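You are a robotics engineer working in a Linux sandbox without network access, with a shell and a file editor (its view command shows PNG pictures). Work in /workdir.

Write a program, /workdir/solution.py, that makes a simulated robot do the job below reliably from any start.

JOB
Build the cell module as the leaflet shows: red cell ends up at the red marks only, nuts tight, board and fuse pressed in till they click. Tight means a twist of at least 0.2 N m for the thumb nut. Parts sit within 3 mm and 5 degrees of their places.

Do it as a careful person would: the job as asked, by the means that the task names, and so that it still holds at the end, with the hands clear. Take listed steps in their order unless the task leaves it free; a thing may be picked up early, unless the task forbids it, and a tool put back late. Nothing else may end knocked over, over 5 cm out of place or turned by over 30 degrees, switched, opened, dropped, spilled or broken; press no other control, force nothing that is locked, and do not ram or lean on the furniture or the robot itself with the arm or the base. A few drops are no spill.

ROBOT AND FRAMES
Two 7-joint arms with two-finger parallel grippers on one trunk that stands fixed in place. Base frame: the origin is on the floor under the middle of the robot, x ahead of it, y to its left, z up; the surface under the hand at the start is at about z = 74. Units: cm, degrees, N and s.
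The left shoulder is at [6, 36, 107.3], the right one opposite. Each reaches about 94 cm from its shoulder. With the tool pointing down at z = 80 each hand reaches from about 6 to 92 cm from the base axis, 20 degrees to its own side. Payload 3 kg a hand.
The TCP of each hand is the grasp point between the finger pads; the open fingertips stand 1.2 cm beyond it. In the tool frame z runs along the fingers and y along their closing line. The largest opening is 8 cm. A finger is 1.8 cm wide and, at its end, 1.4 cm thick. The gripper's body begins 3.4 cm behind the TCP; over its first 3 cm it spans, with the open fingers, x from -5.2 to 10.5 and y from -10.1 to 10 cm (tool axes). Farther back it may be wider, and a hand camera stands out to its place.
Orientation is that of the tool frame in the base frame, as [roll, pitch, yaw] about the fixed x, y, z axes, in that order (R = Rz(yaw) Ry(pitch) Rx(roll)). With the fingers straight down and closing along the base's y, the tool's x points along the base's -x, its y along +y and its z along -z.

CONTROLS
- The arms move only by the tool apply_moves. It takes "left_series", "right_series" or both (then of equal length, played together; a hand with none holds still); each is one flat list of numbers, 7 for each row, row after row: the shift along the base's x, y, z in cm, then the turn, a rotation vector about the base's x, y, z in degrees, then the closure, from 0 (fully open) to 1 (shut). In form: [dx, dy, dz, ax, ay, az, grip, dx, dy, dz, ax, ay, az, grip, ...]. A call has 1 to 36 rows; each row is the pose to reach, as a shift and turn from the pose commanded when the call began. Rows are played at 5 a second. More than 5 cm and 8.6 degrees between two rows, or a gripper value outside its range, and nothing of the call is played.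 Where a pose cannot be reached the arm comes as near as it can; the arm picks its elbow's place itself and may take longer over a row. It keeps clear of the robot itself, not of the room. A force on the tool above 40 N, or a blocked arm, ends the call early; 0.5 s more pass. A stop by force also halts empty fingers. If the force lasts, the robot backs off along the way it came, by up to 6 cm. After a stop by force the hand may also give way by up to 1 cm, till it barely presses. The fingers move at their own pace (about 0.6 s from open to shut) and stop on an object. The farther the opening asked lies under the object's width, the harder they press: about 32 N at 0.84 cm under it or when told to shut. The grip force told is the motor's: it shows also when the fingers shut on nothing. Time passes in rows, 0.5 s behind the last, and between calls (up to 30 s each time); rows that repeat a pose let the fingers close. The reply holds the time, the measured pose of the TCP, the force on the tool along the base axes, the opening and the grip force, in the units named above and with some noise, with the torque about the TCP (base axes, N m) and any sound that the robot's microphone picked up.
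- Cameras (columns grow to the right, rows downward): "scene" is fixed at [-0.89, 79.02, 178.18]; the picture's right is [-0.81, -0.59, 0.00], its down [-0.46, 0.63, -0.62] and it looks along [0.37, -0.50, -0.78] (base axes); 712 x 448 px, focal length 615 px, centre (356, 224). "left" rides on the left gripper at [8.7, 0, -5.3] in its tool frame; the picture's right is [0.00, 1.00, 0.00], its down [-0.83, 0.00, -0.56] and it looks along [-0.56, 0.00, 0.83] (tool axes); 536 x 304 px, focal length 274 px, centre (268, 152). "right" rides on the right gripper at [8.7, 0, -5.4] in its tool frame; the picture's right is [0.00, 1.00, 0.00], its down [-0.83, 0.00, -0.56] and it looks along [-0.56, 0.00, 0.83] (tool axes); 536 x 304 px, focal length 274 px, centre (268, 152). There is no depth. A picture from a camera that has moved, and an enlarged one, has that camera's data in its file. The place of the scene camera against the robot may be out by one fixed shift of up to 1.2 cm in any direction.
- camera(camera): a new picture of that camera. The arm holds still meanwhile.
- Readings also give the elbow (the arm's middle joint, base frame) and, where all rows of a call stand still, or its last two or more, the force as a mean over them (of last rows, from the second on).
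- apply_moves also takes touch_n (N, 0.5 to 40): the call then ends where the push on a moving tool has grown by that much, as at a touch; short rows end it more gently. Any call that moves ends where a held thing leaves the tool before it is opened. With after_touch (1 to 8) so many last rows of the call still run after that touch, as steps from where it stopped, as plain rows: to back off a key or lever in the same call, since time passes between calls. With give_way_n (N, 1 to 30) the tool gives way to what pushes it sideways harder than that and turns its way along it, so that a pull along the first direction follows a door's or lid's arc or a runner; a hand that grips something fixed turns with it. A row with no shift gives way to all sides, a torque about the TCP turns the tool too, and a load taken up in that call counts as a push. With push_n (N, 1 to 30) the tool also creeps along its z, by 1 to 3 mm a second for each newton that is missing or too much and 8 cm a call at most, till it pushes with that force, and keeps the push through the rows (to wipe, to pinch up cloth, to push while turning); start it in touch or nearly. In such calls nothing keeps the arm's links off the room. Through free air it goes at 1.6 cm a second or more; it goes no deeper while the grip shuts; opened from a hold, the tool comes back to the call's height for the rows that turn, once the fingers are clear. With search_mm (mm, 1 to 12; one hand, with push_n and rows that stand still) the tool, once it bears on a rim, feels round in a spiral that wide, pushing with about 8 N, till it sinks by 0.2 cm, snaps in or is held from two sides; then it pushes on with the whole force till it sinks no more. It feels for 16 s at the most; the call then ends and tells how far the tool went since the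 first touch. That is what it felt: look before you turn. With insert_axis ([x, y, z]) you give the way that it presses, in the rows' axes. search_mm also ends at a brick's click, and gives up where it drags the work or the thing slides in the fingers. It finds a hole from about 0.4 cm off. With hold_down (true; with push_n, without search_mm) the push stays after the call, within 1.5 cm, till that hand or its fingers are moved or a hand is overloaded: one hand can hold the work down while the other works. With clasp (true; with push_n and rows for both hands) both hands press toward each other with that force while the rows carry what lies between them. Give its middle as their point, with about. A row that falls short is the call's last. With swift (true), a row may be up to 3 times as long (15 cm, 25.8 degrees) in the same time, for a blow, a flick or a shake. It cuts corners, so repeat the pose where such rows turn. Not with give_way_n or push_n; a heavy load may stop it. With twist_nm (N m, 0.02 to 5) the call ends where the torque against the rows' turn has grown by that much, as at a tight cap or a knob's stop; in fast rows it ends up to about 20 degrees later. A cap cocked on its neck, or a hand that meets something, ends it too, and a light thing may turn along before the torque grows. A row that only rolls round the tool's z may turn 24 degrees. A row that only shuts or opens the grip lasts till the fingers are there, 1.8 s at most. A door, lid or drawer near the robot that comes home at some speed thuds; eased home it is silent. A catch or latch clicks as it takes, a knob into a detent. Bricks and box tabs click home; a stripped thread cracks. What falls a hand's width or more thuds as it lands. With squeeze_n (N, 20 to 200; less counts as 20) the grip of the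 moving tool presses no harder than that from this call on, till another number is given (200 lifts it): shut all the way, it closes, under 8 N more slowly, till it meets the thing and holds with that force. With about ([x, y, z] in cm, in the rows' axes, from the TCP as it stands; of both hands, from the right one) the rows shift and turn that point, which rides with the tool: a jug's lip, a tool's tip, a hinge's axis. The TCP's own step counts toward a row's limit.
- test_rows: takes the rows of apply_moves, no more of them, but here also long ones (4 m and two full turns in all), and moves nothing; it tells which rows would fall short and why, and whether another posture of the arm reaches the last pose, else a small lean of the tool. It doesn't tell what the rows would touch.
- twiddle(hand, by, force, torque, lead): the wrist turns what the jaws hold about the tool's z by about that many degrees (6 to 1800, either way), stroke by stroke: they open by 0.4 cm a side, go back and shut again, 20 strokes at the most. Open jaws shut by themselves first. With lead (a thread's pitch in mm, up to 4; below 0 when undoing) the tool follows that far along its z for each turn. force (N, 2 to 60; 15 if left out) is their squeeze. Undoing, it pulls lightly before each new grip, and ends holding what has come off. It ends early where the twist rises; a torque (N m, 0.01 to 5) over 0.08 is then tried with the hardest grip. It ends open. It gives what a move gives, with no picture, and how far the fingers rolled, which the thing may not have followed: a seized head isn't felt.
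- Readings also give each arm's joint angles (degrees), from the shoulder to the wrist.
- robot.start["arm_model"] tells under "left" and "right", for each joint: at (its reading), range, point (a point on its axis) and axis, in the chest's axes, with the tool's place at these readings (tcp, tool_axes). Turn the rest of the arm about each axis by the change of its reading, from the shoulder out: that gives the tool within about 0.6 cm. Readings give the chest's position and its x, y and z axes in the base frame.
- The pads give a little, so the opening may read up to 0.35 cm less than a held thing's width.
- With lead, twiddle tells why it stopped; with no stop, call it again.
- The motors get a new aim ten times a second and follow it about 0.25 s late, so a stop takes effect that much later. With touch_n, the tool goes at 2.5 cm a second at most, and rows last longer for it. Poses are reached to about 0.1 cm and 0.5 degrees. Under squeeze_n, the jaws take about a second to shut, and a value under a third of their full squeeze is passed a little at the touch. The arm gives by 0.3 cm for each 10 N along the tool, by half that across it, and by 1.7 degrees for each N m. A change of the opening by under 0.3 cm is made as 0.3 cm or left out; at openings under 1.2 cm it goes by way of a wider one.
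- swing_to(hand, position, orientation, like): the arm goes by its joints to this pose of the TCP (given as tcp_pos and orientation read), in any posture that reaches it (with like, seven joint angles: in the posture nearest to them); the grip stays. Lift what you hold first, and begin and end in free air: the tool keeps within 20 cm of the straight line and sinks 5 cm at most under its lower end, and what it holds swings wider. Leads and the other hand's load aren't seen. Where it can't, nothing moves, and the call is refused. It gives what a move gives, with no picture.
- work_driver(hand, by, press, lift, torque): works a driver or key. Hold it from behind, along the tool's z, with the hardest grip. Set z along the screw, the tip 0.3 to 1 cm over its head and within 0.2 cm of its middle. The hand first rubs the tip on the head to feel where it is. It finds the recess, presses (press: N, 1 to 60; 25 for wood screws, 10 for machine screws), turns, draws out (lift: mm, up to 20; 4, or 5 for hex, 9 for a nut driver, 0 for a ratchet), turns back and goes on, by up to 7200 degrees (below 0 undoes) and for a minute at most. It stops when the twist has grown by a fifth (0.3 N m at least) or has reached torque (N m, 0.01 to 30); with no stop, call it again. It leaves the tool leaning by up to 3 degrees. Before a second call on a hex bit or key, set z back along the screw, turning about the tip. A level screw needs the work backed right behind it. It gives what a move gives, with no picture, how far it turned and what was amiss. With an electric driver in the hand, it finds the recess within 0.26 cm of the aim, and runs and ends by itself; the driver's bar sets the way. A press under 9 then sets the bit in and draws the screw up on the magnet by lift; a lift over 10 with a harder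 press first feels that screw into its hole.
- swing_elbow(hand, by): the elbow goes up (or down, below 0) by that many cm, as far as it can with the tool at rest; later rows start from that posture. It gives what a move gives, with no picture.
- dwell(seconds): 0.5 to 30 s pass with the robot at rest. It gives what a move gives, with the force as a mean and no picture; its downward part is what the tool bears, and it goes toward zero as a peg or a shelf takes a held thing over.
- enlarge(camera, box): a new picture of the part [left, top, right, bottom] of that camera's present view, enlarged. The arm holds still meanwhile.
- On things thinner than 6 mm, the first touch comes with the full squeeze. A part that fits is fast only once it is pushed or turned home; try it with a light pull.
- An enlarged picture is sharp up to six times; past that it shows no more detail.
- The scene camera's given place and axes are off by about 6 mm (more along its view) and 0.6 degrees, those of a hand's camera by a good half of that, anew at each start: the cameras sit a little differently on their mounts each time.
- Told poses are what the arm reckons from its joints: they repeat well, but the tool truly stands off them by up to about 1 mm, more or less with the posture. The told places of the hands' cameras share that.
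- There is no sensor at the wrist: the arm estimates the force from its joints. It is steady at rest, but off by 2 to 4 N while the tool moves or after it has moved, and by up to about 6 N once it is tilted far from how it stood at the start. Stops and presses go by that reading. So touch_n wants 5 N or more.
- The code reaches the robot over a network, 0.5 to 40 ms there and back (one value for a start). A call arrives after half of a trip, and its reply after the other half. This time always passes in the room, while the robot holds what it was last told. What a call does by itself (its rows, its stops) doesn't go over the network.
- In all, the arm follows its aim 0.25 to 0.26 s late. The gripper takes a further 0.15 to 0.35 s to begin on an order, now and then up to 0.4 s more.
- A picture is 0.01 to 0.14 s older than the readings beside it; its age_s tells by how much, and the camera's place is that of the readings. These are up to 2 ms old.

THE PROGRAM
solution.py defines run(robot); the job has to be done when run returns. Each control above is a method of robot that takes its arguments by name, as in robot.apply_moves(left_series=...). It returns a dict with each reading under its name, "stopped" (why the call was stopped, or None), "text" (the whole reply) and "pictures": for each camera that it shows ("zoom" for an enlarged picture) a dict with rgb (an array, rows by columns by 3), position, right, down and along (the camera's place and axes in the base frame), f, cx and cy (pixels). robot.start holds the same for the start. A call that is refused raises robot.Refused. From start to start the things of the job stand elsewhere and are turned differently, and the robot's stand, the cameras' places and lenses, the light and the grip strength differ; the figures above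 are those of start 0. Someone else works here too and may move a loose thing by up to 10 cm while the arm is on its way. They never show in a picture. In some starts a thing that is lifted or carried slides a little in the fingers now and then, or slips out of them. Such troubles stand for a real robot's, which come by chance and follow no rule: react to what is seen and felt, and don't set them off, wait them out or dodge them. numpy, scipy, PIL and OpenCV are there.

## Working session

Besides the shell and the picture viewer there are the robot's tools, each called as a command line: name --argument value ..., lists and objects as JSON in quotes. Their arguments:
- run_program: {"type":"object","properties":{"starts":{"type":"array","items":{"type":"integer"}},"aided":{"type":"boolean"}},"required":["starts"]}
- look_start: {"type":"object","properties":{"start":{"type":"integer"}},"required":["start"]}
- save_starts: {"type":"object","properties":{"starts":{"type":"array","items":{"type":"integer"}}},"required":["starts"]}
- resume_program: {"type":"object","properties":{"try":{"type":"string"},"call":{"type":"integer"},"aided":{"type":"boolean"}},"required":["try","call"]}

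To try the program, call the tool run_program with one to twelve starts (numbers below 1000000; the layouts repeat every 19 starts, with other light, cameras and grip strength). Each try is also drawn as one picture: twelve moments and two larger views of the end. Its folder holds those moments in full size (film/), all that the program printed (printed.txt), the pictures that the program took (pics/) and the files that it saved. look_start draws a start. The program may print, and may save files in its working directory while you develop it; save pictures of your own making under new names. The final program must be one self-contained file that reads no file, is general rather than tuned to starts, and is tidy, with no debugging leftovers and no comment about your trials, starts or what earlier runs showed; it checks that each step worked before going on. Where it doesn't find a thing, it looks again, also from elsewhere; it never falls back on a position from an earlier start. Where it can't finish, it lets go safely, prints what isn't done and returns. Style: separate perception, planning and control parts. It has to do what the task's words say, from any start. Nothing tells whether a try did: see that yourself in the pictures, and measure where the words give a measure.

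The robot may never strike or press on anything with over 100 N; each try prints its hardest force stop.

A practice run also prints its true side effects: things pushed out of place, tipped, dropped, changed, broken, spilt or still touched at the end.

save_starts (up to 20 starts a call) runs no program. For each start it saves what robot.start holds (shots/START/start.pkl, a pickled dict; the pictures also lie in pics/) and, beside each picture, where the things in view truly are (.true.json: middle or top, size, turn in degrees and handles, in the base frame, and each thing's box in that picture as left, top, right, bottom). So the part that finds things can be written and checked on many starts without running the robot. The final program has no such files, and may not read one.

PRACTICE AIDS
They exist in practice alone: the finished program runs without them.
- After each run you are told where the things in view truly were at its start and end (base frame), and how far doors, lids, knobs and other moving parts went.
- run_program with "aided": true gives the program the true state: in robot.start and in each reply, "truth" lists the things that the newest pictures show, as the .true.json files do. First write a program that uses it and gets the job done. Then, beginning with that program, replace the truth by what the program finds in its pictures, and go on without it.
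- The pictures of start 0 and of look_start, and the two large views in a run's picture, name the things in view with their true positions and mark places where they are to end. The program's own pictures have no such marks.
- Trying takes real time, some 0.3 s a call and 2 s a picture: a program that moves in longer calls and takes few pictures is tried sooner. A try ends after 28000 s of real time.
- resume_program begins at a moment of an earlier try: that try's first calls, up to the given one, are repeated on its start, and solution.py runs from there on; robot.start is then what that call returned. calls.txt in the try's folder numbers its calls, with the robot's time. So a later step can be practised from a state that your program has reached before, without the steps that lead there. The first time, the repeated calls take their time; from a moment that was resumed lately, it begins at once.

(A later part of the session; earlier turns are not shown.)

```bash
cd /workdir; cat src/70_job.py
```

```text
# ======================================================================================
# The job
# ======================================================================================

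MOUNT_DOUBT = [0.3, 0.3, 0.5, 0.3, 0.3, 0.3]
MOST_SETBACKS = 8
NUDGES = (0.0, -4.0, 2.0)  # how far ahead the views of the table are shifted when it is searched again
RUN_DOWN = 1980  # the turn that takes a nut most of the way down its stud
TIGHT = 0.2  # N m
CLICK_FORCES = (18.0, 24.0, 30.0)
PADS = Shape(pad_prisms(), spacing=0.08)


class Job:
    def __init__(self, robot):
        self.scene = Scene()
        self.arms = [Arm(robot, side, self.scene) for side in ("left", "right")]
        self.seats, self.failed, self.just_surveyed = [], [], False

    def use(self, arm):
        """Gets the other arm out of the way, and this one into a good posture."""
        for one in self.arms:
            if not one.parked and (one is not arm or one.is_twisted()):
                one.park()
        return arm

    def planner(self):
        return Planner(self.scene, self.arms, self.failed)

    # Looking

    def visits(self, arm, poses):
        """Takes the arm to each of the poses in turn, but for those that it cannot go to."""
        for pose in poses:
            clear = clearance(self.scene, hand_at(pose, 8.0), most=1.0) >= 1.0 and arm.reach.strain(pose) < np.inf
            route = clear and self.use(arm).way_to(pose, arm.opening if arm.load else 8.0)
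            if route:
                arm.travel(pose, 8.0, route)
                yield True

    def view_from(self, arm, poses, points=None):
        return [arm.look(points) for _ in self.visits(arm, poses)]

    def check_surroundings(self, arm):
        """Makes sure that nothing stands under the hand that has come there since the table was last searched."""
        strange = 0.0 if self.just_surveyed else self.scene.strange_area(arm.look())
        print("  strange %.1f" % strange, end="")  #D
        if strange > 2.0:
            raise Lost("a thing that was moved")

    def overview(self, nudge):
        """Pictures of the whole table from above."""
        (near, right), (_, left) = self.scene.low, self.scene.high
        pictures = []
        for arm, end in zip(self.arms, (left, right)):
            middle = (left + right) / 2
            spots = [(12, 0.2, 24), (12, 0.62, 24), (25, 0.62, 16)]
            poses = [view_pose(np.array([near + x + nudge + 47 * np.tan(np.radians(34 - lean)), middle + part * (end - middle), TABLE_Z]),
                               47 / np.cos(np.radians(34 - lean)), 0.0, lean) for x, part, lean in spots]
            pictures += self.view_from(arm, poses)
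        return pictures

    def calibrate(self, arm):
        """Finds how the hand camera truly sits, from its own fingers and from the base while the wrist turns over it."""
        base, pictures, gauges = self.scene.base, [], []
        spot = base.position + 17.0 * UP
        easy = -arm.reach.roll(tool_pose(spot))
        for spin in (-100, 0, 100):
            for picture in self.view_from(arm, [tool_pose(spot, easy + spin)], outline(base)):
                pictures.append(picture)
                gauges.append((arm.look(), Body(PADS, arm.pose)))
                gauges[-1][0].riders.clear()
        spreads = {base: [0.5, 0.5, 0.1, 0.1, 0.1, 1.0], arm.mount: MOUNT_DOUBT}
        fit(pictures, spreads, self.scene.things(), reach=0.7, rounds=8, gauges=gauges)
        share = fit(pictures, spreads, self.scene.things(), reach=0.1, rounds=3, gauges=gauges)
        print("calibrated", arm.side, len(pictures), "%.2f" % share, np.array([agreement([p], [b]) for p, b in gauges]), offset_from(np.eye(4), arm.mount.pose), base.position, np.array([yaw_of(base.pose), tilt_of(base.pose)]))  #D
        base.pose = flat_pose(*base.position[:2], yaw_of(base.pose))
        if len(pictures) < 2 or share < 0.4:
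            raise Lost("the base")

    def get_to_know(self, nudge):
        """Finds the table, and on it the base, calibrates the hand cameras and finds everything else."""
        first = []
        for arm in self.arms:
            arm.parked = True
        for arm in self.arms:
            arm.travel(view_pose(np.array([52.0, 0.7 * arm.reach.shoulder[1], TABLE_Z]), 54.0, 0.0, 22.0), 8.0)
            first.append(arm.look())
        self.scene.set_table(*Finder(first).find_table())
        pictures = self.overview(nudge)
        self.scene.read_frame(pictures)
        for arm in self.arms[::-1]:
            self.calibrate(arm)
        self.scene.read(pictures)
        self.seats = assembly_order(self.scene.base, self.arms[0].reach.shoulder)

    def survey(self, nudge):
        self.scene.read(self.overview(nudge), [arm.load for arm in self.arms if arm.load])
        self.just_surveyed = True

    def find_again(self, arm, thing, pick):
        """Takes a close look at a loose thing and its surroundings; at one that has fallen, from more sides."""
        yaw = swing_and_yaw(pick)[1]
        others = [view_pose(thing.position, away, yaw + spin, 8.0) for away in (22.0, 32.0) for spin in (0, 45, -45, 90, -90)]
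        if not any(self.visits(arm, [above(tool_pose(pick[:3, 3], yaw), 8.0), *others])):
            raise Lost(f"a view of the {thing.kind.name}")
        self.check_surroundings(arm)
        pictures = [arm.look(outline(thing), margin=1.0)]
        if is_lying(thing) or thing.astray:
            poses = [view_pose(thing.position, 24.0, yaw + spin, lean) for spin, lean in ((-20, -8.0), (20, 32.0))]
            pictures += self.view_from(arm, poses, outline(thing))
        before = thing.pose  #D
        share = fit(pictures, {thing: resting_doubt(thing, 0.4)}, self.scene.things(), reach=0.6, rounds=8)
        if share < 0.45 and len(pictures) > 1:
            thing.pose = self.scene.finder(pictures, thing).best_near(thing, 0.7, 15.0).pose
            share = agreement(pictures, [thing], self.scene.things())
        print("  look", thing.kind.name, len(pictures), "share %.2f" % share, thing.position - before[:3, 3], thing.position, "%.0f" % tilt_of(thing.pose))  #D
        if share < 0.45:
            raise Lost(f"the {thing.kind.name}")

    def check_hold(self, arm):
        """Measures how the load sits in the fingers, between which it may have slid or swung. Tells whether that worked."""
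        load, expected = arm.load, arm.load.pose
        for size in (1.0, 10.0):
            picture = arm.look(outline(load), margin=0.3 + 0.2 * size)
            picture.riders.pop()
            spreads = doubt(arm.hold, [0.08, 0.03, 0.15, 0.3, 1.5, 0.3], pivot=0.4 * UP)
            if size > 1:
                wide = doubt(arm.hold, [0.6, 0.03, 1.2, 0.5, 12.0, 0.5], pivot=0.4 * UP)
                load.pose = hunt(self.scene.finder([picture]).canvases, load, wide)
            share = fit([picture], {load: spreads}, self.scene.things(), reach=0.2, rounds=8)
            print("  hold %.2f" % share, (inverse(arm.pose) @ load.pose)[:3, 3] - arm.hold[:3, 3], rotation_between(arm.hold, inverse(arm.pose) @ load.pose))  #D
            if share > 0.55:
                arm.hold = inverse(arm.pose) @ load.pose
                return True
        load.pose = expected
        return False

    def check_place(self, holder, pictures):
        """Measures where the module, the clamp bar on it or the fuse stand is."""
        scene, target, parts = self.scene, holder, [holder]
        if holder is scene.base:
            target, parts = Thing(scene.module_kind(vague=[CELL]), holder.pose), [holder, *scene.mounted]
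        spreads = doubt(holder.pose, [0.2, 0.2, 0.04, 0.05, 0.05, 0.5])
        before = holder.pose  #D
        share = fit(pictures, {target: spreads}, scene.things(*parts), reach=0.4, rounds=8)
        print("  place", holder.kind.name, len(pictures), "%.2f" % share, offset_from(before, target.pose))  #D
        if share < 0.45:
            raise Lost(f"the {holder.kind.name}")
        holder.pose = target.pose
        if holder is not scene.stand:
            scene.keep_together(holder)

    def side_views(self, arm):
        """Two pictures of the module from its long side that faces the robot."""
        base = self.scene.base
        across = wrap(2 * heading(base.pose[:3, 1])) / 2
        poses = [view_pose(base.position + 6 * UP, 24.0, across + spin, 8.0) for spin in (-25, 25)]
        return self.view_from(arm, poses, outline(base))

    def inspect(self, thing, pictures):
        """Measures how a part that was just mounted sits. Tells whether it is in its seat, else takes it for loose."""
        scene, spreads = self.scene, {}
        if len(pictures) > 1:
            spreads = {part: doubt(part.pose, [0.1, 0.1, 0.05, 0.3, 0.3, 0.5])
                       for part in [scene.base, *scene.mounted] if part.kind is not CELL}
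        spreads[thing] = doubt(thing.pose, [0.15, 0.15, 0.1 + thing.seat.catch / 3, 1.0, 1.0, 1.0])
        fit(pictures, spreads, scene.things(), reach=0.4, rounds=8)
        share, (distance, angle) = agreement(pictures, [thing], scene.things()), thing.seat.errors(scene, thing)
        print("  inspect", len(pictures), "%.2f" % share, offset_from(thing.seat.pose(scene), thing.pose))  #D
        if share < 0.3 or distance > 0.3 or angle > 4.0:
            scene.unmount(thing)
        scene.note_places()
        return thing in scene.mounted

    # Moving things

    def first_feasible(self, seat, start_over):
        """The best move toward the seat that its arm can follow, with the route to its start."""
        for moves in self.planner().choices(seat, start_over):
            for move in moves[:3] + moves[3:60:6]:
                arm, grip = self.use(move.arm), move.grip
                load = arm.carried() or Load(move.thing.shape, held_pose(move.thing, grip, move.pick))
                poses = [above(move.place, grip.width, load), move.place]
                if not arm.load:
                    poses = [above(move.pick, grip.opening()), move.pick, above(move.pick, grip.width, load), *poses]
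                if arm.way_to(poses[0], grip.opening(), then=poses[1:]):
                    return move
        raise Lost(f"a way to take the {seat.kind.name}")

    def take(self, move):
        arm, thing, grip = move.arm, move.thing, move.grip
        self.find_again(arm, thing, move.pick)
        pick = grip.on(thing.pose)
        hand = hand_at(pick, grip.opening())
        if clearance(self.scene, hand, thing) < 0:
            raise Lost(f"the room round the {thing.kind.name}")
        arm.travel(above(pick, grip.opening()), grip.opening())
        arm.descend(raised(pick, outline(thing)[:, 2].max() + 0.5 - lowest(hand)))
        if arm.creep(pick, 0.35) and arm.pose[2, 3] - pick[2, 3] > 0.25:
            raise Lost(f"the room round the {thing.kind.name}")
        arm.set_opening(0.0)
        print("  gripped", arm.side, arm.opening, np.round(grip[0], 1), grip[1:], (arm.pose[:3, 3] - pick[:3, 3]))  #D
        if not -0.5 < arm.opening - grip.width < 0.25:
            arm.set_opening(grip.opening())
            raise Lost(f"the {thing.kind.name}")
        arm.load, arm.grip, arm.hold = thing, grip, held_pose(thing, grip, arm.pose)
        self.scene.loose.remove(thing)
        arm.follow([raised(arm.pose, 1.5)])

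    def let_go(self, arm):
        """Opens the fingers as far as there is room, and lifts the hand."""
        arm.load = None
        wider = [min(8.0, arm.grip.width + more) for more in (2.0, 1.0)]
        arm.set_opening(next((opening for opening in wider if clearance(self.scene, hand_at(arm.pose, opening)) > 0.3
                              and lowest(hand_at(arm.pose, opening)) > TABLE_Z + 0.05), arm.grip.width + RELEASE))
        arm.follow([raised(arm.pose, 1.5), above(arm.pose, arm.opening)])

    def hover(self, arm, place):
        """Takes the load over its place, or a little beside that if it stands out better there."""
        pose = above(place, arm.opening, arm.carried())
        if not any(self.visits(arm, before_plain_ground(self.scene, pose, arm.carried()))):
            arm.travel(pose)

    def put_down(self, arm, goal, near):
        """Sets the load down on a free spot of the table."""
        def place():
            return off_table(tool_for(arm.load.kind, goal, arm.hold, near), arm.grip.width)

        self.hover(arm, place())
        seen = self.check_hold(arm)
        if seen:
            self.check_surroundings(arm)
        arm.descend(raised(place(), 0.8 if seen else 4.0))
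        met = arm.creep(raised(place(), -0.1), 0.12)
        print("  put down", met, arm.pose[2, 3] - place()[2, 3])  #D
        thing = arm.load
        self.let_go(arm)
        thing.pose, thing.astray = goal, not seen
        self.scene.loose.append(thing)

    def line_up(self, arm, seat, near):
        """Brings the load just over its seat, by close looks at both. Gives the hand's pose with the load home."""
        def place():
            return tool_for(seat.kind, seat.pose(self.scene), arm.hold, near)

        holder = seat.holder(self.scene)
        if seat.kind is CELL:
            self.hover(arm, place())
            self.check_place(holder, [arm.look(outline(holder))])
        else:
            over = raised(above(place(), arm.opening, arm.carried()), 3.0)
            across = holder.pose[:3, 1] * (12.0 if seat.support is BASE else 6.0)
            self.check_place(holder, self.view_from(arm, [shift(*side * across) @ over for side in (-1, 1)], outline(holder)))
            self.hover(arm, place())
        if not self.check_hold(arm):
            raise Lost(f"the {seat.kind.name} in the fingers")
        arm.descend(raised(place(), seat.entry + 0.6))
        if seat.kind is CELL:
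            spot = seat.pose(self.scene)[:3, 3]
            self.check_place(holder, [arm.look(spot + list(itertools.product((-5, 5), (-5, 5), (-3,))))])
        arm.follow([raised(place(), seat.entry + 0.3)])
        return place()

    def lower_in(self, arm, seat, home):
        """Lowers the load into its seat, and feels for the way in if it bears on a rim."""
        def stuck():
            return arm.pose[2, 3] - home[2, 3] > seat.catch + 0.4

        arm.clicked = False
        met = arm.creep(raised(home, seat.entry - 0.3), 0.1) or arm.creep(raised(home, -0.2), 0.15)
        print("  seat", met, "%.2f" % (arm.pose[2, 3] - home[2, 3]), arm.reply[arm.side + "_wrist_force"], arm.pose[:2, 3] - home[:2, 3])  #D
        if stuck():
            arm.push([10.0], search_mm=3.0)
            print("  felt", "%.2f" % (arm.pose[2, 3] - home[2, 3]), arm.reply[arm.side + "_wrist_force"], arm.pose[:2, 3] - home[:2, 3])  #D
        if stuck():
            raise Lost(f"the seat of the {seat.name}")

    def deliver(self, move):
        arm, thing, seat = move.arm, move.thing, move.seat
        if not seat:
            return self.put_down(arm, move.goal, move.place)
        self.lower_in(arm, seat, self.line_up(arm, seat, move.place))
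        if seat.kind is NUT:
            arm.load = None
            arm.screw(RUN_DOWN)
        elif seat.catch:
            arm.push(CLICK_FORCES)
            thing.fast = arm.clicked
        self.let_go(arm)
        if seat is IN_STAND:
            thing.pose = seat.pose(self.scene)
            self.scene.loose.append(thing)
            return
        self.scene.mount(thing, seat)
        if not thing.fast and not self.inspect(thing, [arm.look(outline(thing))] if seat.kind is CELL else self.side_views(arm)):
            raise Lost(f"the {thing.kind.name}, which is not in its seat")

    def advance(self, seat, start_over):
        """Makes one move toward filling the seat."""
        move = self.first_feasible(seat, start_over)
        self.failed.append(move)
        if not move.arm.load:
            self.take(move)
        self.deliver(move)
        self.failed.pop()
        self.just_surveyed = False

    # Making things fast

    def reach_for(self, thing, opening):
        """Brings a hand to a mounted part, with room for its wrist to turn either way. Gives the arm."""
        picks = self.planner().picks(thing, fastening_grips(thing))
        for _, arm, grip, pose, _ in sorted(picks, key=lambda pick: pick.cost + abs(pick.arm.reach.roll(pick.pose)) / 60)[:6]:
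            if self.use(arm).way_to(above(pose, 8.0), 8.0, then=[pose]):
                self.check_place(self.scene.mounted_of(BAR)[0], self.side_views(arm))
                arm.travel(above(grip.on(thing.pose), opening), opening)
                arm.descend(grip.on(thing.pose))
                return arm
        raise Lost(f"a way to the {thing.seat.name}")

    def tighten(self, nut):
        """Turns a nut on until it withstands the twist that counts as tight."""
        arm = self.reach_for(nut, WIDTHS[NUT] + 1.4)
        least = nut.seat.pose(self.scene)[2, 3] + TIP + 0.25
        for _ in range(6):
            arm.screw(540, torque=1.5 * TIGHT)
            arm.follow([raised(arm.pose, max(0.0, least - arm.pose[2, 3]))])
            if not arm.wring(64):
                break
            if arm.screw(40, torque=TIGHT, force=60):
                nut.pose = raised(nut.pose, nut.seat.pose(self.scene)[2, 3] - nut.position[2])
                self.scene.note_places()
                return arm.withdraw()
        raise Lost(f"the {nut.seat.name}, which does not get tight")

    def press(self, thing):
        """Presses a part that has not clicked yet home with the shut fingers."""
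        arm = self.reach_for(thing, 0.0)
        arm.clicked = False
        arm.creep(raised(arm.pose, -1.0), 0.15)
        arm.push(CLICK_FORCES)
        arm.withdraw()
        thing.fast = arm.clicked
        if not thing.fast:
            raise Lost(f"the {thing.seat.name}, which does not click")

    def fasten(self, seat):
        """Makes the parts of the seat's step fast. Each nut lifts the bar's other end, so they are tightened in turn."""
        parts = self.scene.mounted_of(seat.kind)
        if seat.kind is not NUT:
            return self.press(*parts)
        for nut in (parts[1], parts[0], parts[1]):
            self.tighten(nut)
        for nut in parts:
            nut.fast = True

    # The whole

    def nearest_arm(self):
        return min(self.arms, key=lambda arm: length(arm.reach.shoulder - self.scene.base.position))

    def recover(self, setbacks):
        """Lifts the hands clear, lets things come to rest and looks at the whole table anew."""
        for arm in self.arms:
            arm.withdraw()
        for arm in self.arms:
            if setbacks % 3 == 0:
                arm.park()
        self.arms[0].call("dwell", seconds=2.0)
        self.survey(NUDGES[(setbacks - 1) % len(NUDGES)])
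        for seat in self.scene.empty(self.seats):
            for thing in [thing for thing in self.scene.loose if thing.kind is seat.kind and seat.is_open(self.scene)]:
                if np.less(seat.errors(self.scene, thing), (0.6, 10.0)).all():
                    self.scene.loose.remove(thing)
                    self.scene.mount(thing, seat)
                    self.inspect(thing, self.side_views(self.nearest_arm()))

    def work_left(self):
        return unfinished(self.scene, self.seats)

    def build(self):
        """Works through the seats in their order, and gives up after too many setbacks in a row."""
        setbacks, in_doubt = 0, False
        while (not self.seats or self.work_left()) and setbacks < MOST_SETBACKS:
            before = self.work_left()
            try:
                if not self.seats:
                    self.get_to_know(NUDGES[setbacks % len(NUDGES)])
                elif in_doubt:
                    self.recover(setbacks)
                elif self.scene.empty(before[:1]):
                    self.advance(before[0], start_over=setbacks > 1)
                else:
                    self.fasten(before[0])
                in_doubt = False
            except Lost as lost:
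                print(f"Looking again for {lost}.")
                setbacks, in_doubt = setbacks + 1, True
            if not in_doubt and (not before or len(self.work_left()) < len(before)):
                setbacks = 0

    def lay_down(self, arm):
        """Gets rid of a load gently: on a free spot if there is one, else on whatever lies under it."""
        try:
            held = [Pick(0.0, arm, arm.grip, arm.pose, arm.hold)]
            for move in sorted(*self.planner().clearing([arm.load], held), key=lambda move: move.cost)[:1]:
                self.put_down(arm, move.goal, move.place)
        finally:
            if arm.load:
                arm.creep(raised(arm.pose, TABLE_Z - lowest(arm.load)), 0.3)
                self.let_go(arm)

    def leave(self):
        """Empties the hands and takes them clear of everything."""
        for step, arm in itertools.product((self.lay_down, Arm.withdraw, Arm.park), self.arms):
            try:
                if arm.load or step != self.lay_down:
                    step(arm)
            except Lost as lost:
                print(f"Could not find {lost}.")


def run(robot):
    job = Job(robot)
    try:
        job.build()
    finally:
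        job.leave()
    left = [seat.name for seat in job.work_left()] if job.seats else ["everything"]
    print(f"Not done: {', '.join(left)}." if left else "The module is built.")
```

```bash
cd /workdir; cat src/00_head.py src/10_shapes.py src/12_parts.py
```

```text
"""Builds the battery cell module that the leaflet shows.

The file has five parts: geometry, part models, perception, planning and control, and the job.
Lengths are in cm, angles in degrees and forces in N. A pose is a 4 x 4 matrix in the base frame.
"""
import functools
import itertools
from collections import namedtuple

import cv2
import numpy as np
from scipy.linalg import block_diag
from scipy.ndimage import gaussian_filter, maximum_filter
from scipy.spatial import cKDTree
from scipy.spatial.transform import Rotation

# ======================================================================================
# Geometry
# ======================================================================================

TABLE_Z = 74.0
UP = np.array([0.0, 0.0, 1.0])


def shift(x=0.0, y=0.0, z=0.0):
    pose = np.eye(4)
    pose[:3, 3] = x, y, z
    return pose


def turn(x=0.0, y=0.0, z=0.0):
    """The pose of a rotation vector."""
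    pose = np.eye(4)
    pose[:3, :3] = Rotation.from_rotvec([x, y, z], degrees=True).as_matrix()
    return pose


def flat_pose(x, y, yaw, z=TABLE_Z):
    return shift(x, y, z) @ turn(z=yaw)


def inverse(pose):
    result = np.eye(4)
    result[:3, :3] = pose[:3, :3].T
    result[:3, 3] = -pose[:3, :3].T @ pose[:3, 3]
    return result


def apply(pose, points):
    return np.asarray(points, float) @ pose[:3, :3].T + pose[:3, 3]


def rotation_between(start, end):
    """The rotation vector, in base axes, that takes one pose's axes to another's."""
    return Rotation.from_matrix(end[:3, :3] @ start[:3, :3].T).as_rotvec(degrees=True)


def aligning(start, end):
    """The least turn that takes one direction to another."""
    axis = np.cross(unit(start), unit(end))
    return turn(*unit(axis) * np.degrees(np.arctan2(length(axis), unit(start) @ unit(end))))


def heading(vector):
    return float(np.degrees(np.arctan2(vector[1], vector[0])))


def yaw_of(pose):
    return heading(pose[:3, 0])


def tilt_of(pose):
    return float(np.degrees(np.arccos(np.clip(pose[2, 2], -1, 1))))


def wrap(angle):
    return (angle + 180.0) % 360.0 - 180.0


def length(vector):
    return float(np.linalg.norm(vector))


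def unit(vectors):
    return np.asarray(vectors) / np.maximum(np.linalg.norm(vectors, axis=-1, keepdims=True), 1e-9)


def raised(pose, height):
    return shift(z=height) @ pose


def tool_pose(point, yaw=0.0, lean=0.0):
    """A pose of the TCP. At yaw 0 the hand camera is on the robot's side of the fingers;
    a positive lean lifts the camera, so that it looks down more steeply."""
    return shift(*point) @ turn(z=yaw) @ turn(y=lean) @ turn(y=180)


# ======================================================================================
# Part models
# ======================================================================================

# Colour in even light, and how far its log brightness and its hue may stray.
PAINTS = {
    "table": ((102, 135, 162), 0.55, 0.11), "plate": ((95, 95, 100), 0.45, 0.11),
    "black": ((52, 53, 55), 0.45, 0.12), "wall": ((50, 51, 54), 0.45, 0.14), "hole": ((35, 36, 38), 0.50, 0.20),
    "red": ((172, 52, 52), 0.50, 0.32), "green": ((66, 130, 88), 0.50, 0.19), "pcb": ((35, 80, 52), 0.50, 0.20),
    "silver": ((175, 173, 171), 0.55, 0.14), "steel": ((125, 130, 136), 0.70, 0.14), "fins": ((89, 90, 93), 0.45, 0.11),
    "yellow": ((198, 150, 40), 0.50, 0.32), "brass": ((168, 124, 36), 0.60, 0.32),
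    "orange": ((205, 105, 56), 0.40, 0.20), "copper": ((200, 118, 72), 0.50, 0.22), "blue": ((56, 94, 160), 0.40, 0.15),
    "white": ((192, 189, 185), 0.30, 0.10), "tray": ((130, 128, 126), 0.40, 0.10), "rim": ((140, 139, 137), 0.50, 0.10),
    "paper": ((205, 200, 194), 0.45, 0.12), "unknown": ((100, 100, 100), 9.0, 9.0),
}
PAINT_INDEX = {name: index for index, name in enumerate(PAINTS)}
PAINT_RGB = np.array([paint[0] for paint in PAINTS.values()], float)
PAINT_SPREAD = np.array([(brightness, hue, hue) for _, brightness, hue in PAINTS.values()], np.float32)
VAGUE = np.isin(list(PAINTS), ["wall", "steel", "rim", "unknown"])  # only strong hues show an edge beside these
FILM = 0.004

Prism = namedtuple("Prism", "outline low high paint pose sharp", defaults=[True])


def box(x0, x1, y0, y1, low, high, paint, corner=0.0, pose=None):
    """A block; its upright edges may be rounded."""
    corners = [(x1, y1), (x0, y1), (x0, y0), (x1, y0)]
    outline = corners
    if corner:
        outline = []
        for quarter, (x, y) in enumerate(corners):
            angles = np.radians(90 * quarter + np.linspace(0, 90, 4))
            middle = np.array([x, y]) - corner * np.sign([np.cos(angles[1]), np.sin(angles[1])])
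            outline += list(middle + corner * np.column_stack([np.cos(angles), np.sin(angles)]))
    return Prism(np.array(outline, float), low, high, paint, np.eye(4) if pose is None else pose)


def disc(x, y, radius, low, high, paint):
    sides = 24 if radius > 0.8 else 16
    angles = np.arange(sides) * 2 * np.pi / sides
    radius = radius * 3 / (1 + 2 * np.cos(np.pi / sides))
    return Prism(np.column_stack([x + radius * np.cos(angles), y + radius * np.sin(angles)]), low, high, paint, np.eye(4))


def blunt(*prisms):
    """Prisms that hide what lies behind them, but whose own edges are too faint to fit to."""
    return [prism._replace(sharp=False) for prism in prisms]


def strung(start, end, spacing):
    count = max(1, round(length(end - start) / spacing))
    return start + (end - start) * (np.arange(count)[:, None] + 0.5) / count


class Shape:
    """A rigid union of convex prisms, with points sampled along its edges."""

    def __init__(self, prisms, spacing=0.25):
        self.prisms = prisms
        self.paint = np.array([PAINT_INDEX[prism.paint] for prism in prisms])
        self.solid = np.array([prism.high - prism.low > 0.05 for prism in prisms])
        most = max(len(prism.outline) for prism in prisms) + 2
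        self.normals = np.zeros((len(prisms), most, 3))
        self.offsets = np.full((len(prisms), most), 1e6)
        corners, edges, wire = [], [], []
        for index, prism in enumerate(prisms):
            count = len(prism.outline)
            low, high = (apply(prism.pose, np.column_stack([prism.outline, np.full(count, z)]))
                         for z in (prism.low, prism.high))
            up = prism.pose[:3, 2]
            sides = unit(np.cross(np.roll(low, -1, 0) - low, up))
            self.normals[index, :count + 2] = np.vstack([sides, up, -up])
            self.offsets[index, :count + 2] = np.append((sides * low).sum(1), [up @ high[0], -up @ low[0]])
            corners.append(np.vstack([low, high]))
            own = [(high[i - 1], high[i], up, sides[i - 1], False) for i in range(count)]
            if self.solid[index]:
                own += [(low[i - 1], low[i], -up, sides[i - 1], False) for i in range(count)]
                own += [(low[i], high[i], sides[i - 1], sides[i], True) for i in range(count)]
                wire += [corners[-1]] + [strung(start, end, 0.7) for start, end, *_ in own]
            if prism.sharp and not VAGUE[self.paint[index]]:
                edges += own
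        self.wire = np.vstack(wire)
        self.low, self.high = self.wire.min(0), self.wire.max(0)
        self.bounds = np.array(list(itertools.product(*zip(self.low, self.high))))
        self.radius = np.linalg.norm(self.wire, axis=1).max()
        self.centres = np.array([(c.min(0) + c.max(0)) / 2 for c in corners])
        self.radii = np.array([np.linalg.norm(c - m, axis=1).max() for c, m in zip(corners, self.centres)])
        self.edges = edges
        samples = [(point, unit(end - start), *faces) for start, end, *faces in edges
                   for point in strung(start, end, spacing)]
        if samples:
            self.points, self.tangents, self.face_a, self.face_b, self.upright = map(np.array, zip(*samples))

    def cast(self, origin, rays):
        """For unit rays from one origin: distance to the first hit, its paint and its normal."""
        depth, paint, normal = np.full(len(rays), np.inf), np.zeros(len(rays), int), np.zeros((len(rays), 3))
        towards = self.centres - origin
        along = rays @ towards.T
        ray, prism = np.nonzero((towards ** 2).sum(1) - along ** 2 < self.radii ** 2)
        if not len(ray):
            return depth, paint, normal
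        slope = np.einsum("pkj,pj->pk", self.normals[prism], rays[ray])
        reach = (self.offsets - self.normals @ origin)[prism] / np.where(np.abs(slope) < 1e-9, 1e-9, slope)
        entries = np.where(slope <= -1e-9, reach, -np.inf)
        enter, leave = entries.max(1), np.where(slope > -1e-9, reach, np.inf).min(1)
        hits = np.nonzero((enter < leave) & (enter > 0))[0]
        hits = hits[np.argsort(-enter[hits])]
        depth[ray[hits]] = enter[hits]
        paint[ray[hits]] = self.paint[prism[hits]]
        normal[ray[hits]] = self.normals[prism[hits], entries[hits].argmax(1)]
        return depth, paint, normal

    def skin(self):
        """Some hundred points spread evenly over the outside, with their paints and normals."""
        random, found = np.random.default_rng(0), []
        middle, size = (self.low + self.high) / 2, length(self.high - self.low) / 2
        for eye in middle + 20 * size * unit(random.normal(size=(100, 3))):
            rays = unit(middle + random.uniform(-size, size, (100, 3)) - eye)
            depth, paint, normal = self.cast(eye, rays)
            hit = np.isfinite(depth)
            found.append((eye + depth[hit, None] * rays[hit], paint[hit], normal[hit]))
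        points, paints, normals = (np.concatenate(column) for column in zip(*found))
        chosen = random.permutation(len(points))[:240]
        return points[chosen], paints[chosen], normals[chosen]

    def clearance(self, points, most):
        """A lower bound of the nearest point's distance from the shape, up to most; negative inside it."""
        points = points[((points > self.low - most) & (points < self.high + most)).all(1)]
        near = np.linalg.norm(points[:, None] - self.centres, axis=2) < self.radii + most
        point, prism = np.nonzero(near & self.solid)
        heights = np.einsum("pkj,pj->pk", self.normals[prism], points[point]) - self.offsets[prism]
        return heights.max(1).min(initial=most)


PITCH, ROW_Y, POCKET_FLOOR, POCKET_RIM = 2.48, 1.955, 0.6, 2.0
STUD_X, BAR_Z, STUD_TOP, THREAD_PITCH = 10.22, 8.52, 10.8, 0.1
CELL_LENGTH, CELL_RADIUS, CELL_FOOT = 7.0, 1.04, 0.73
STRIP_HEIGHT, STRIP_WIDTH = 1.38, 2.72
BAR_HEIGHT, BAR_WIDTH, BOARD_X, PAD_TOP, HOLDER_X, HOLDER_TOP = 0.9, 4.82, -2.03, 1.13, 5.59, 2.1
NUT_HEIGHT, NUT_RADIUS, BOARD_HEIGHT, BOARD_WIDTH = 1.4, 1.27, 1.3, 3.4
FUSE_WIDTH, FUSE_HEIGHT, FUSE_THICKNESS, BLADE_LENGTH = 2.9, 2.0, 0.9, 1.1
TRAY_FLOOR, STAND_TOP = 0.4, 1.56

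Pocket = namedtuple("Pocket", "x y red_up")
POCKETS = [Pocket((place - 3) * PITCH, y, place % 2 == 0)
           for y, count in ((-ROW_Y, 7), (ROW_Y, 6)) for place in range(count)]


def base_prisms():
    """x runs toward the end with the yellow key, and the key is on the short row's side."""
    prisms = [*blunt(box(-11.6, 11.6, -4.58, 4.58, 0.0, POCKET_FLOOR, "plate", corner=1.0)),
              box(6.48, 8.52, 0.94, 2.98, POCKET_FLOOR, 2.04, "yellow", corner=0.12)]
    inner, outer = 1.14, 1.36
    for x, y, red_up in POCKETS:
        prisms += [disc(x, y, 0.65, CELL_FOOT - FILM, CELL_FOOT, "plate"),
                   disc(x, np.sign(y) * 3.95, 0.5, 0.68, 0.68 + FILM, "red" if red_up else "black"),
                   box(x + inner, x + outer, y - inner, y + inner, POCKET_FLOOR, POCKET_RIM, "wall")]
        prisms += blunt(disc(x, y, 1.03, 0.68, 0.68 + FILM, "red" if red_up else "wall"))
    for y, last in ((-ROW_Y, 3 * PITCH), (ROW_Y, 2 * PITCH)):
        first = -3 * PITCH
        prisms += [box(first - outer, last + outer, y - outer, y - inner, POCKET_FLOOR, POCKET_RIM, "wall"),
                   box(first - outer, last + outer, y + inner, y + outer, POCKET_FLOOR, POCKET_RIM, "wall"),
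                   box(first - outer, first - inner, y - inner, y + inner, POCKET_FLOOR, POCKET_RIM, "wall")]
    for x in (-STUD_X, STUD_X):
        prisms += [disc(x, 0, 0.53, POCKET_FLOOR, BAR_Z, "steel"), disc(x, 0, 0.32, BAR_Z, STUD_TOP, "steel")]
    return prisms


def cell_prisms():
    """The origin is the cell's middle, and z points to its red end."""
    return [disc(0, 0, CELL_RADIUS, -3.49, 2.34, "green"), disc(0, 0, CELL_RADIUS, 2.34, 3.5, "red"),
            disc(0, 0, 0.79, -3.49 - FILM, -3.49, "silver"), *blunt(disc(0, 0, 0.5, 3.5, 3.5 + FILM, "silver"))]


def strip_prisms(half, first_link, paint):
    prisms = [box(-half, half, -STRIP_WIDTH / 2, STRIP_WIDTH / 2, 0.0, STRIP_HEIGHT - 0.04, paint, corner=0.1)]
    for x in first_link + 2 * PITCH * np.arange(3):
        prisms.append(box(x - 1.78, x + 1.78, -0.54, 0.54, STRIP_HEIGHT - 0.04, STRIP_HEIGHT, "silver", corner=0.53))
    return prisms


def long_strip_prisms():
    """x points away from the end with the copper square."""
    square = box(-8.3, -6.6, -0.85, 0.85, STRIP_HEIGHT - 0.04, STRIP_HEIGHT, "copper")
    return strip_prisms(8.8, -1.5 * PITCH, "orange") + blunt(square)


def bar_prisms():
    """x points to the end with the fuse holder."""
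    top = BAR_HEIGHT
    prisms = [box(-11.35, 11.35, -BAR_WIDTH / 2, BAR_WIDTH / 2, 0.0, top, "white", corner=0.8),
              box(-5.94, -4.97, -1.39, 1.39, top, PAD_TOP, "black"), box(0.9, 1.87, -1.39, 1.39, top, PAD_TOP, "black"),
              box(-4.97, -3.89, -1.15, 1.15, top, top + FILM, "yellow"),
              box(HOLDER_X - 0.67, HOLDER_X + 0.67, -1.78, 1.78, top, HOLDER_TOP, "black", corner=0.15),
              box(HOLDER_X - 0.16, HOLDER_X + 0.16, -1.35, 1.35, HOLDER_TOP, HOLDER_TOP + FILM, "hole")]
    prisms += [disc(x, 0, 0.35, top, top + FILM, "hole") for x in (-STUD_X, STUD_X)]
    for along, across in itertools.product((-1, 1), repeat=2):
        for (x0, x1), (y0, y1) in (((4.26, 4.56), (0.8, 2.05)), ((3.2, 4.26), (1.75, 2.05))):
            prisms += blunt(box(*sorted(BOARD_X + along * np.array([x0, x1])), *sorted([across * y0, across * y1]),
                                top, 1.74, "white"))
    return prisms


def board_prisms():
    """x points away from the yellow connector."""
    half = BOARD_WIDTH / 2
    return [box(-4.19, 4.19, -half, half, 0.0, 0.19, "pcb"), box(-2.58, 4.19, -half, half, 0.19, BOARD_HEIGHT, "fins"),
            box(-4.01, -2.89, -1.39, 1.39, 0.19, 1.07, "yellow", corner=0.08)]


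def fuse_prisms():
    """The origin is where the blades leave the body; they point along -z."""
    return [box(-1.44, 1.44, -0.43, 0.43, 0.03, FUSE_HEIGHT - 0.03, "red", corner=0.1),
            box(0.46, 1.24, -0.04, 0.04, -BLADE_LENGTH, 0.03, "silver"),
            box(-1.24, -0.46, -0.04, 0.04, -BLADE_LENGTH, 0.03, "silver")]


def stand_prisms():
    """The slot for the fuse runs along x."""
    return [box(-2.49, 2.49, -1.97, 1.97, 0.0, 0.35, "black"),
            box(-1.97, 1.97, 0.21, 0.88, 0.35, STAND_TOP, "black"), box(-1.97, 1.97, -0.88, -0.21, 0.35, STAND_TOP, "black")]


def nut_prisms():
    return [disc(0, 0, NUT_RADIUS, 0.46, NUT_HEIGHT, "brass"), disc(0, 0, 0.33, NUT_HEIGHT, NUT_HEIGHT + FILM, "hole"),
            *blunt(disc(0, 0, 0.7, 0.0, 0.46, "brass"))]


def tray_prisms():
    prisms = [box(-9.74, 9.74, -8.23, 8.23, 0.0, TRAY_FLOOR, "tray", corner=0.6)]
    for x, y in itertools.product(np.arange(-7.5, 8, 5), np.arange(-6, 7, 4)):
        prisms += [box(x + a, x + b, y + c, y + d, TRAY_FLOOR, 1.5, "rim") for a, b, c, d in
                   ((-1.45, 1.45, -1.45, -1.15), (-1.45, 1.45, 1.15, 1.45), (-1.45, -1.15, -1.15, 1.15), (1.15, 1.45, -1.15, 1.15))]
    return prisms


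def leaflet_prisms():
    """The origin is the middle of its foot. It leans back toward x, and the space under it counts as filled."""
    return [box(0.0, 0.3, -21.1, 21.1, 0.15, 31.5, "paper", pose=turn(y=29.5)),
            Prism(np.array([(0.3, 0.0), (16.0, 0.0), (16.0, 27.4)]), -21.0, 21.0, "unknown", turn(x=90))]


class Kind:
    """A sort of thing: its shape, how many there are, and the turns in which it can rest.

    symmetry is the smallest turn about its own z that leaves it the same; 0 stands for any turn.
    """

    def __init__(self, name, prisms, count=1, symmetry=360, rests=(np.eye(4),), spacing=0.2):
        self.name, self.count, self.symmetry = name, count, symmetry
        self.shape = Shape(prisms, spacing)
        self.rests = [raised(rest, -apply(rest, self.shape.wire)[:, 2].min()) for rest in rests]


LEAFLET = Kind("leaflet", leaflet_prisms(), spacing=0.5)
BASE = Kind("base", base_prisms(), spacing=0.25)
TRAY = Kind("tray", tray_prisms(), symmetry=180, spacing=0.4)
BAR = Kind("clamp bar", bar_prisms())
LONG_STRIP = Kind("long strip", long_strip_prisms())
SHORT_STRIP = Kind("short strip", strip_prisms(7.55, -2 * PITCH, "blue"), symmetry=180)
CELL = Kind("cell", cell_prisms(), count=len(POCKETS), symmetry=0, rests=[np.eye(4), turn(x=180), turn(y=90)])
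BOARD = Kind("board", board_prisms(), spacing=0.15)
STAND = Kind("fuse stand", stand_prisms(), symmetry=180, spacing=0.12)
FUSE = Kind("fuse", fuse_prisms(), symmetry=180, rests=[turn(x=90)], spacing=0.1)
NUT = Kind("nut", nut_prisms(), count=2, symmetry=0, spacing=0.12)
PARTS = (BAR, LONG_STRIP, SHORT_STRIP, CELL, BOARD, FUSE, NUT)


def finger_prisms(opening, margin=0.0):
    """The two fingers in the tool frame: each a pad, and a root that flares outward behind it."""
    tip, thick, half = 1.2 + margin, 1.4 + margin, 0.9 + margin
    pad = np.array([(0.0, tip), (0.0, -0.5), (thick, -0.5), (thick, tip)])
    root = np.array([(0.0, -0.5), (0.0, -3.4), (thick + 1.2, -3.4), (thick + 1.2, -2.2), (thick, -0.5)])
    return [Prism(outline, -half, half, "unknown", turn(z=side) @ shift(x=opening / 2 - margin / 2) @ turn(x=90))
            for side in (90, -90) for outline in (pad, root)]


def pad_prisms():
    """The black pads of the wide open fingers and their white backs, as the hand's own camera sees them."""
    root = np.array([(4.96, -0.39), (5.86, -3.4), (6.6, -3.4), (6.6, -2.2), (5.4, -0.39)])
    prisms = []
    for side in (1, -1):
        inner, pad, back = (box(-1.08, 0.88, *sorted((side * y0, side * y1)), -0.39, 1.03, paint)
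                            for y0, y1, paint in ((3.9, 4.4, "black"), (4.4, 4.96, "black"), (4.96, 5.4, "white")))
        prisms += [pad, *blunt(inner, back, Prism(root, -0.9, 0.88, "white", turn(z=90 * side) @ turn(x=90)))]
    return prisms


def hand_prisms(opening, margin):
    """The fingers, and with a margin the palm, its box, the camera on its stalk and the wrist."""
    blocks = [(-2.2, 2.2, 10.1, -8.0, -3.4, 1.2), (-3.2, 3.2, 9.6, -10.5, -6.4, 2.5), (-5.2, -2.2, 1.8, -10.0, -4.55, 0.0),
              (2.2, 7.5, 1.2, -8.5, -5.8, 0.0), (-6.0, 6.0, 6.0, -28.0, -10.5, 5.0)]
    camera = np.array([(9.55, -4.7), (7.5, -6.0), (7.5, -7.8), (10.5, -7.8), (10.5, -6.2)]) + margin * np.array([0.5, 1.0])
    return finger_prisms(opening) + [Prism(camera, -2.2 - margin, 2.2 + margin, "unknown", turn(x=90))] + [
        box(x0 - margin, x1 + margin, -half - margin, half + margin, low - margin, high + margin, "unknown", corner)
        for x0, x1, half, low, high, corner in blocks]
```

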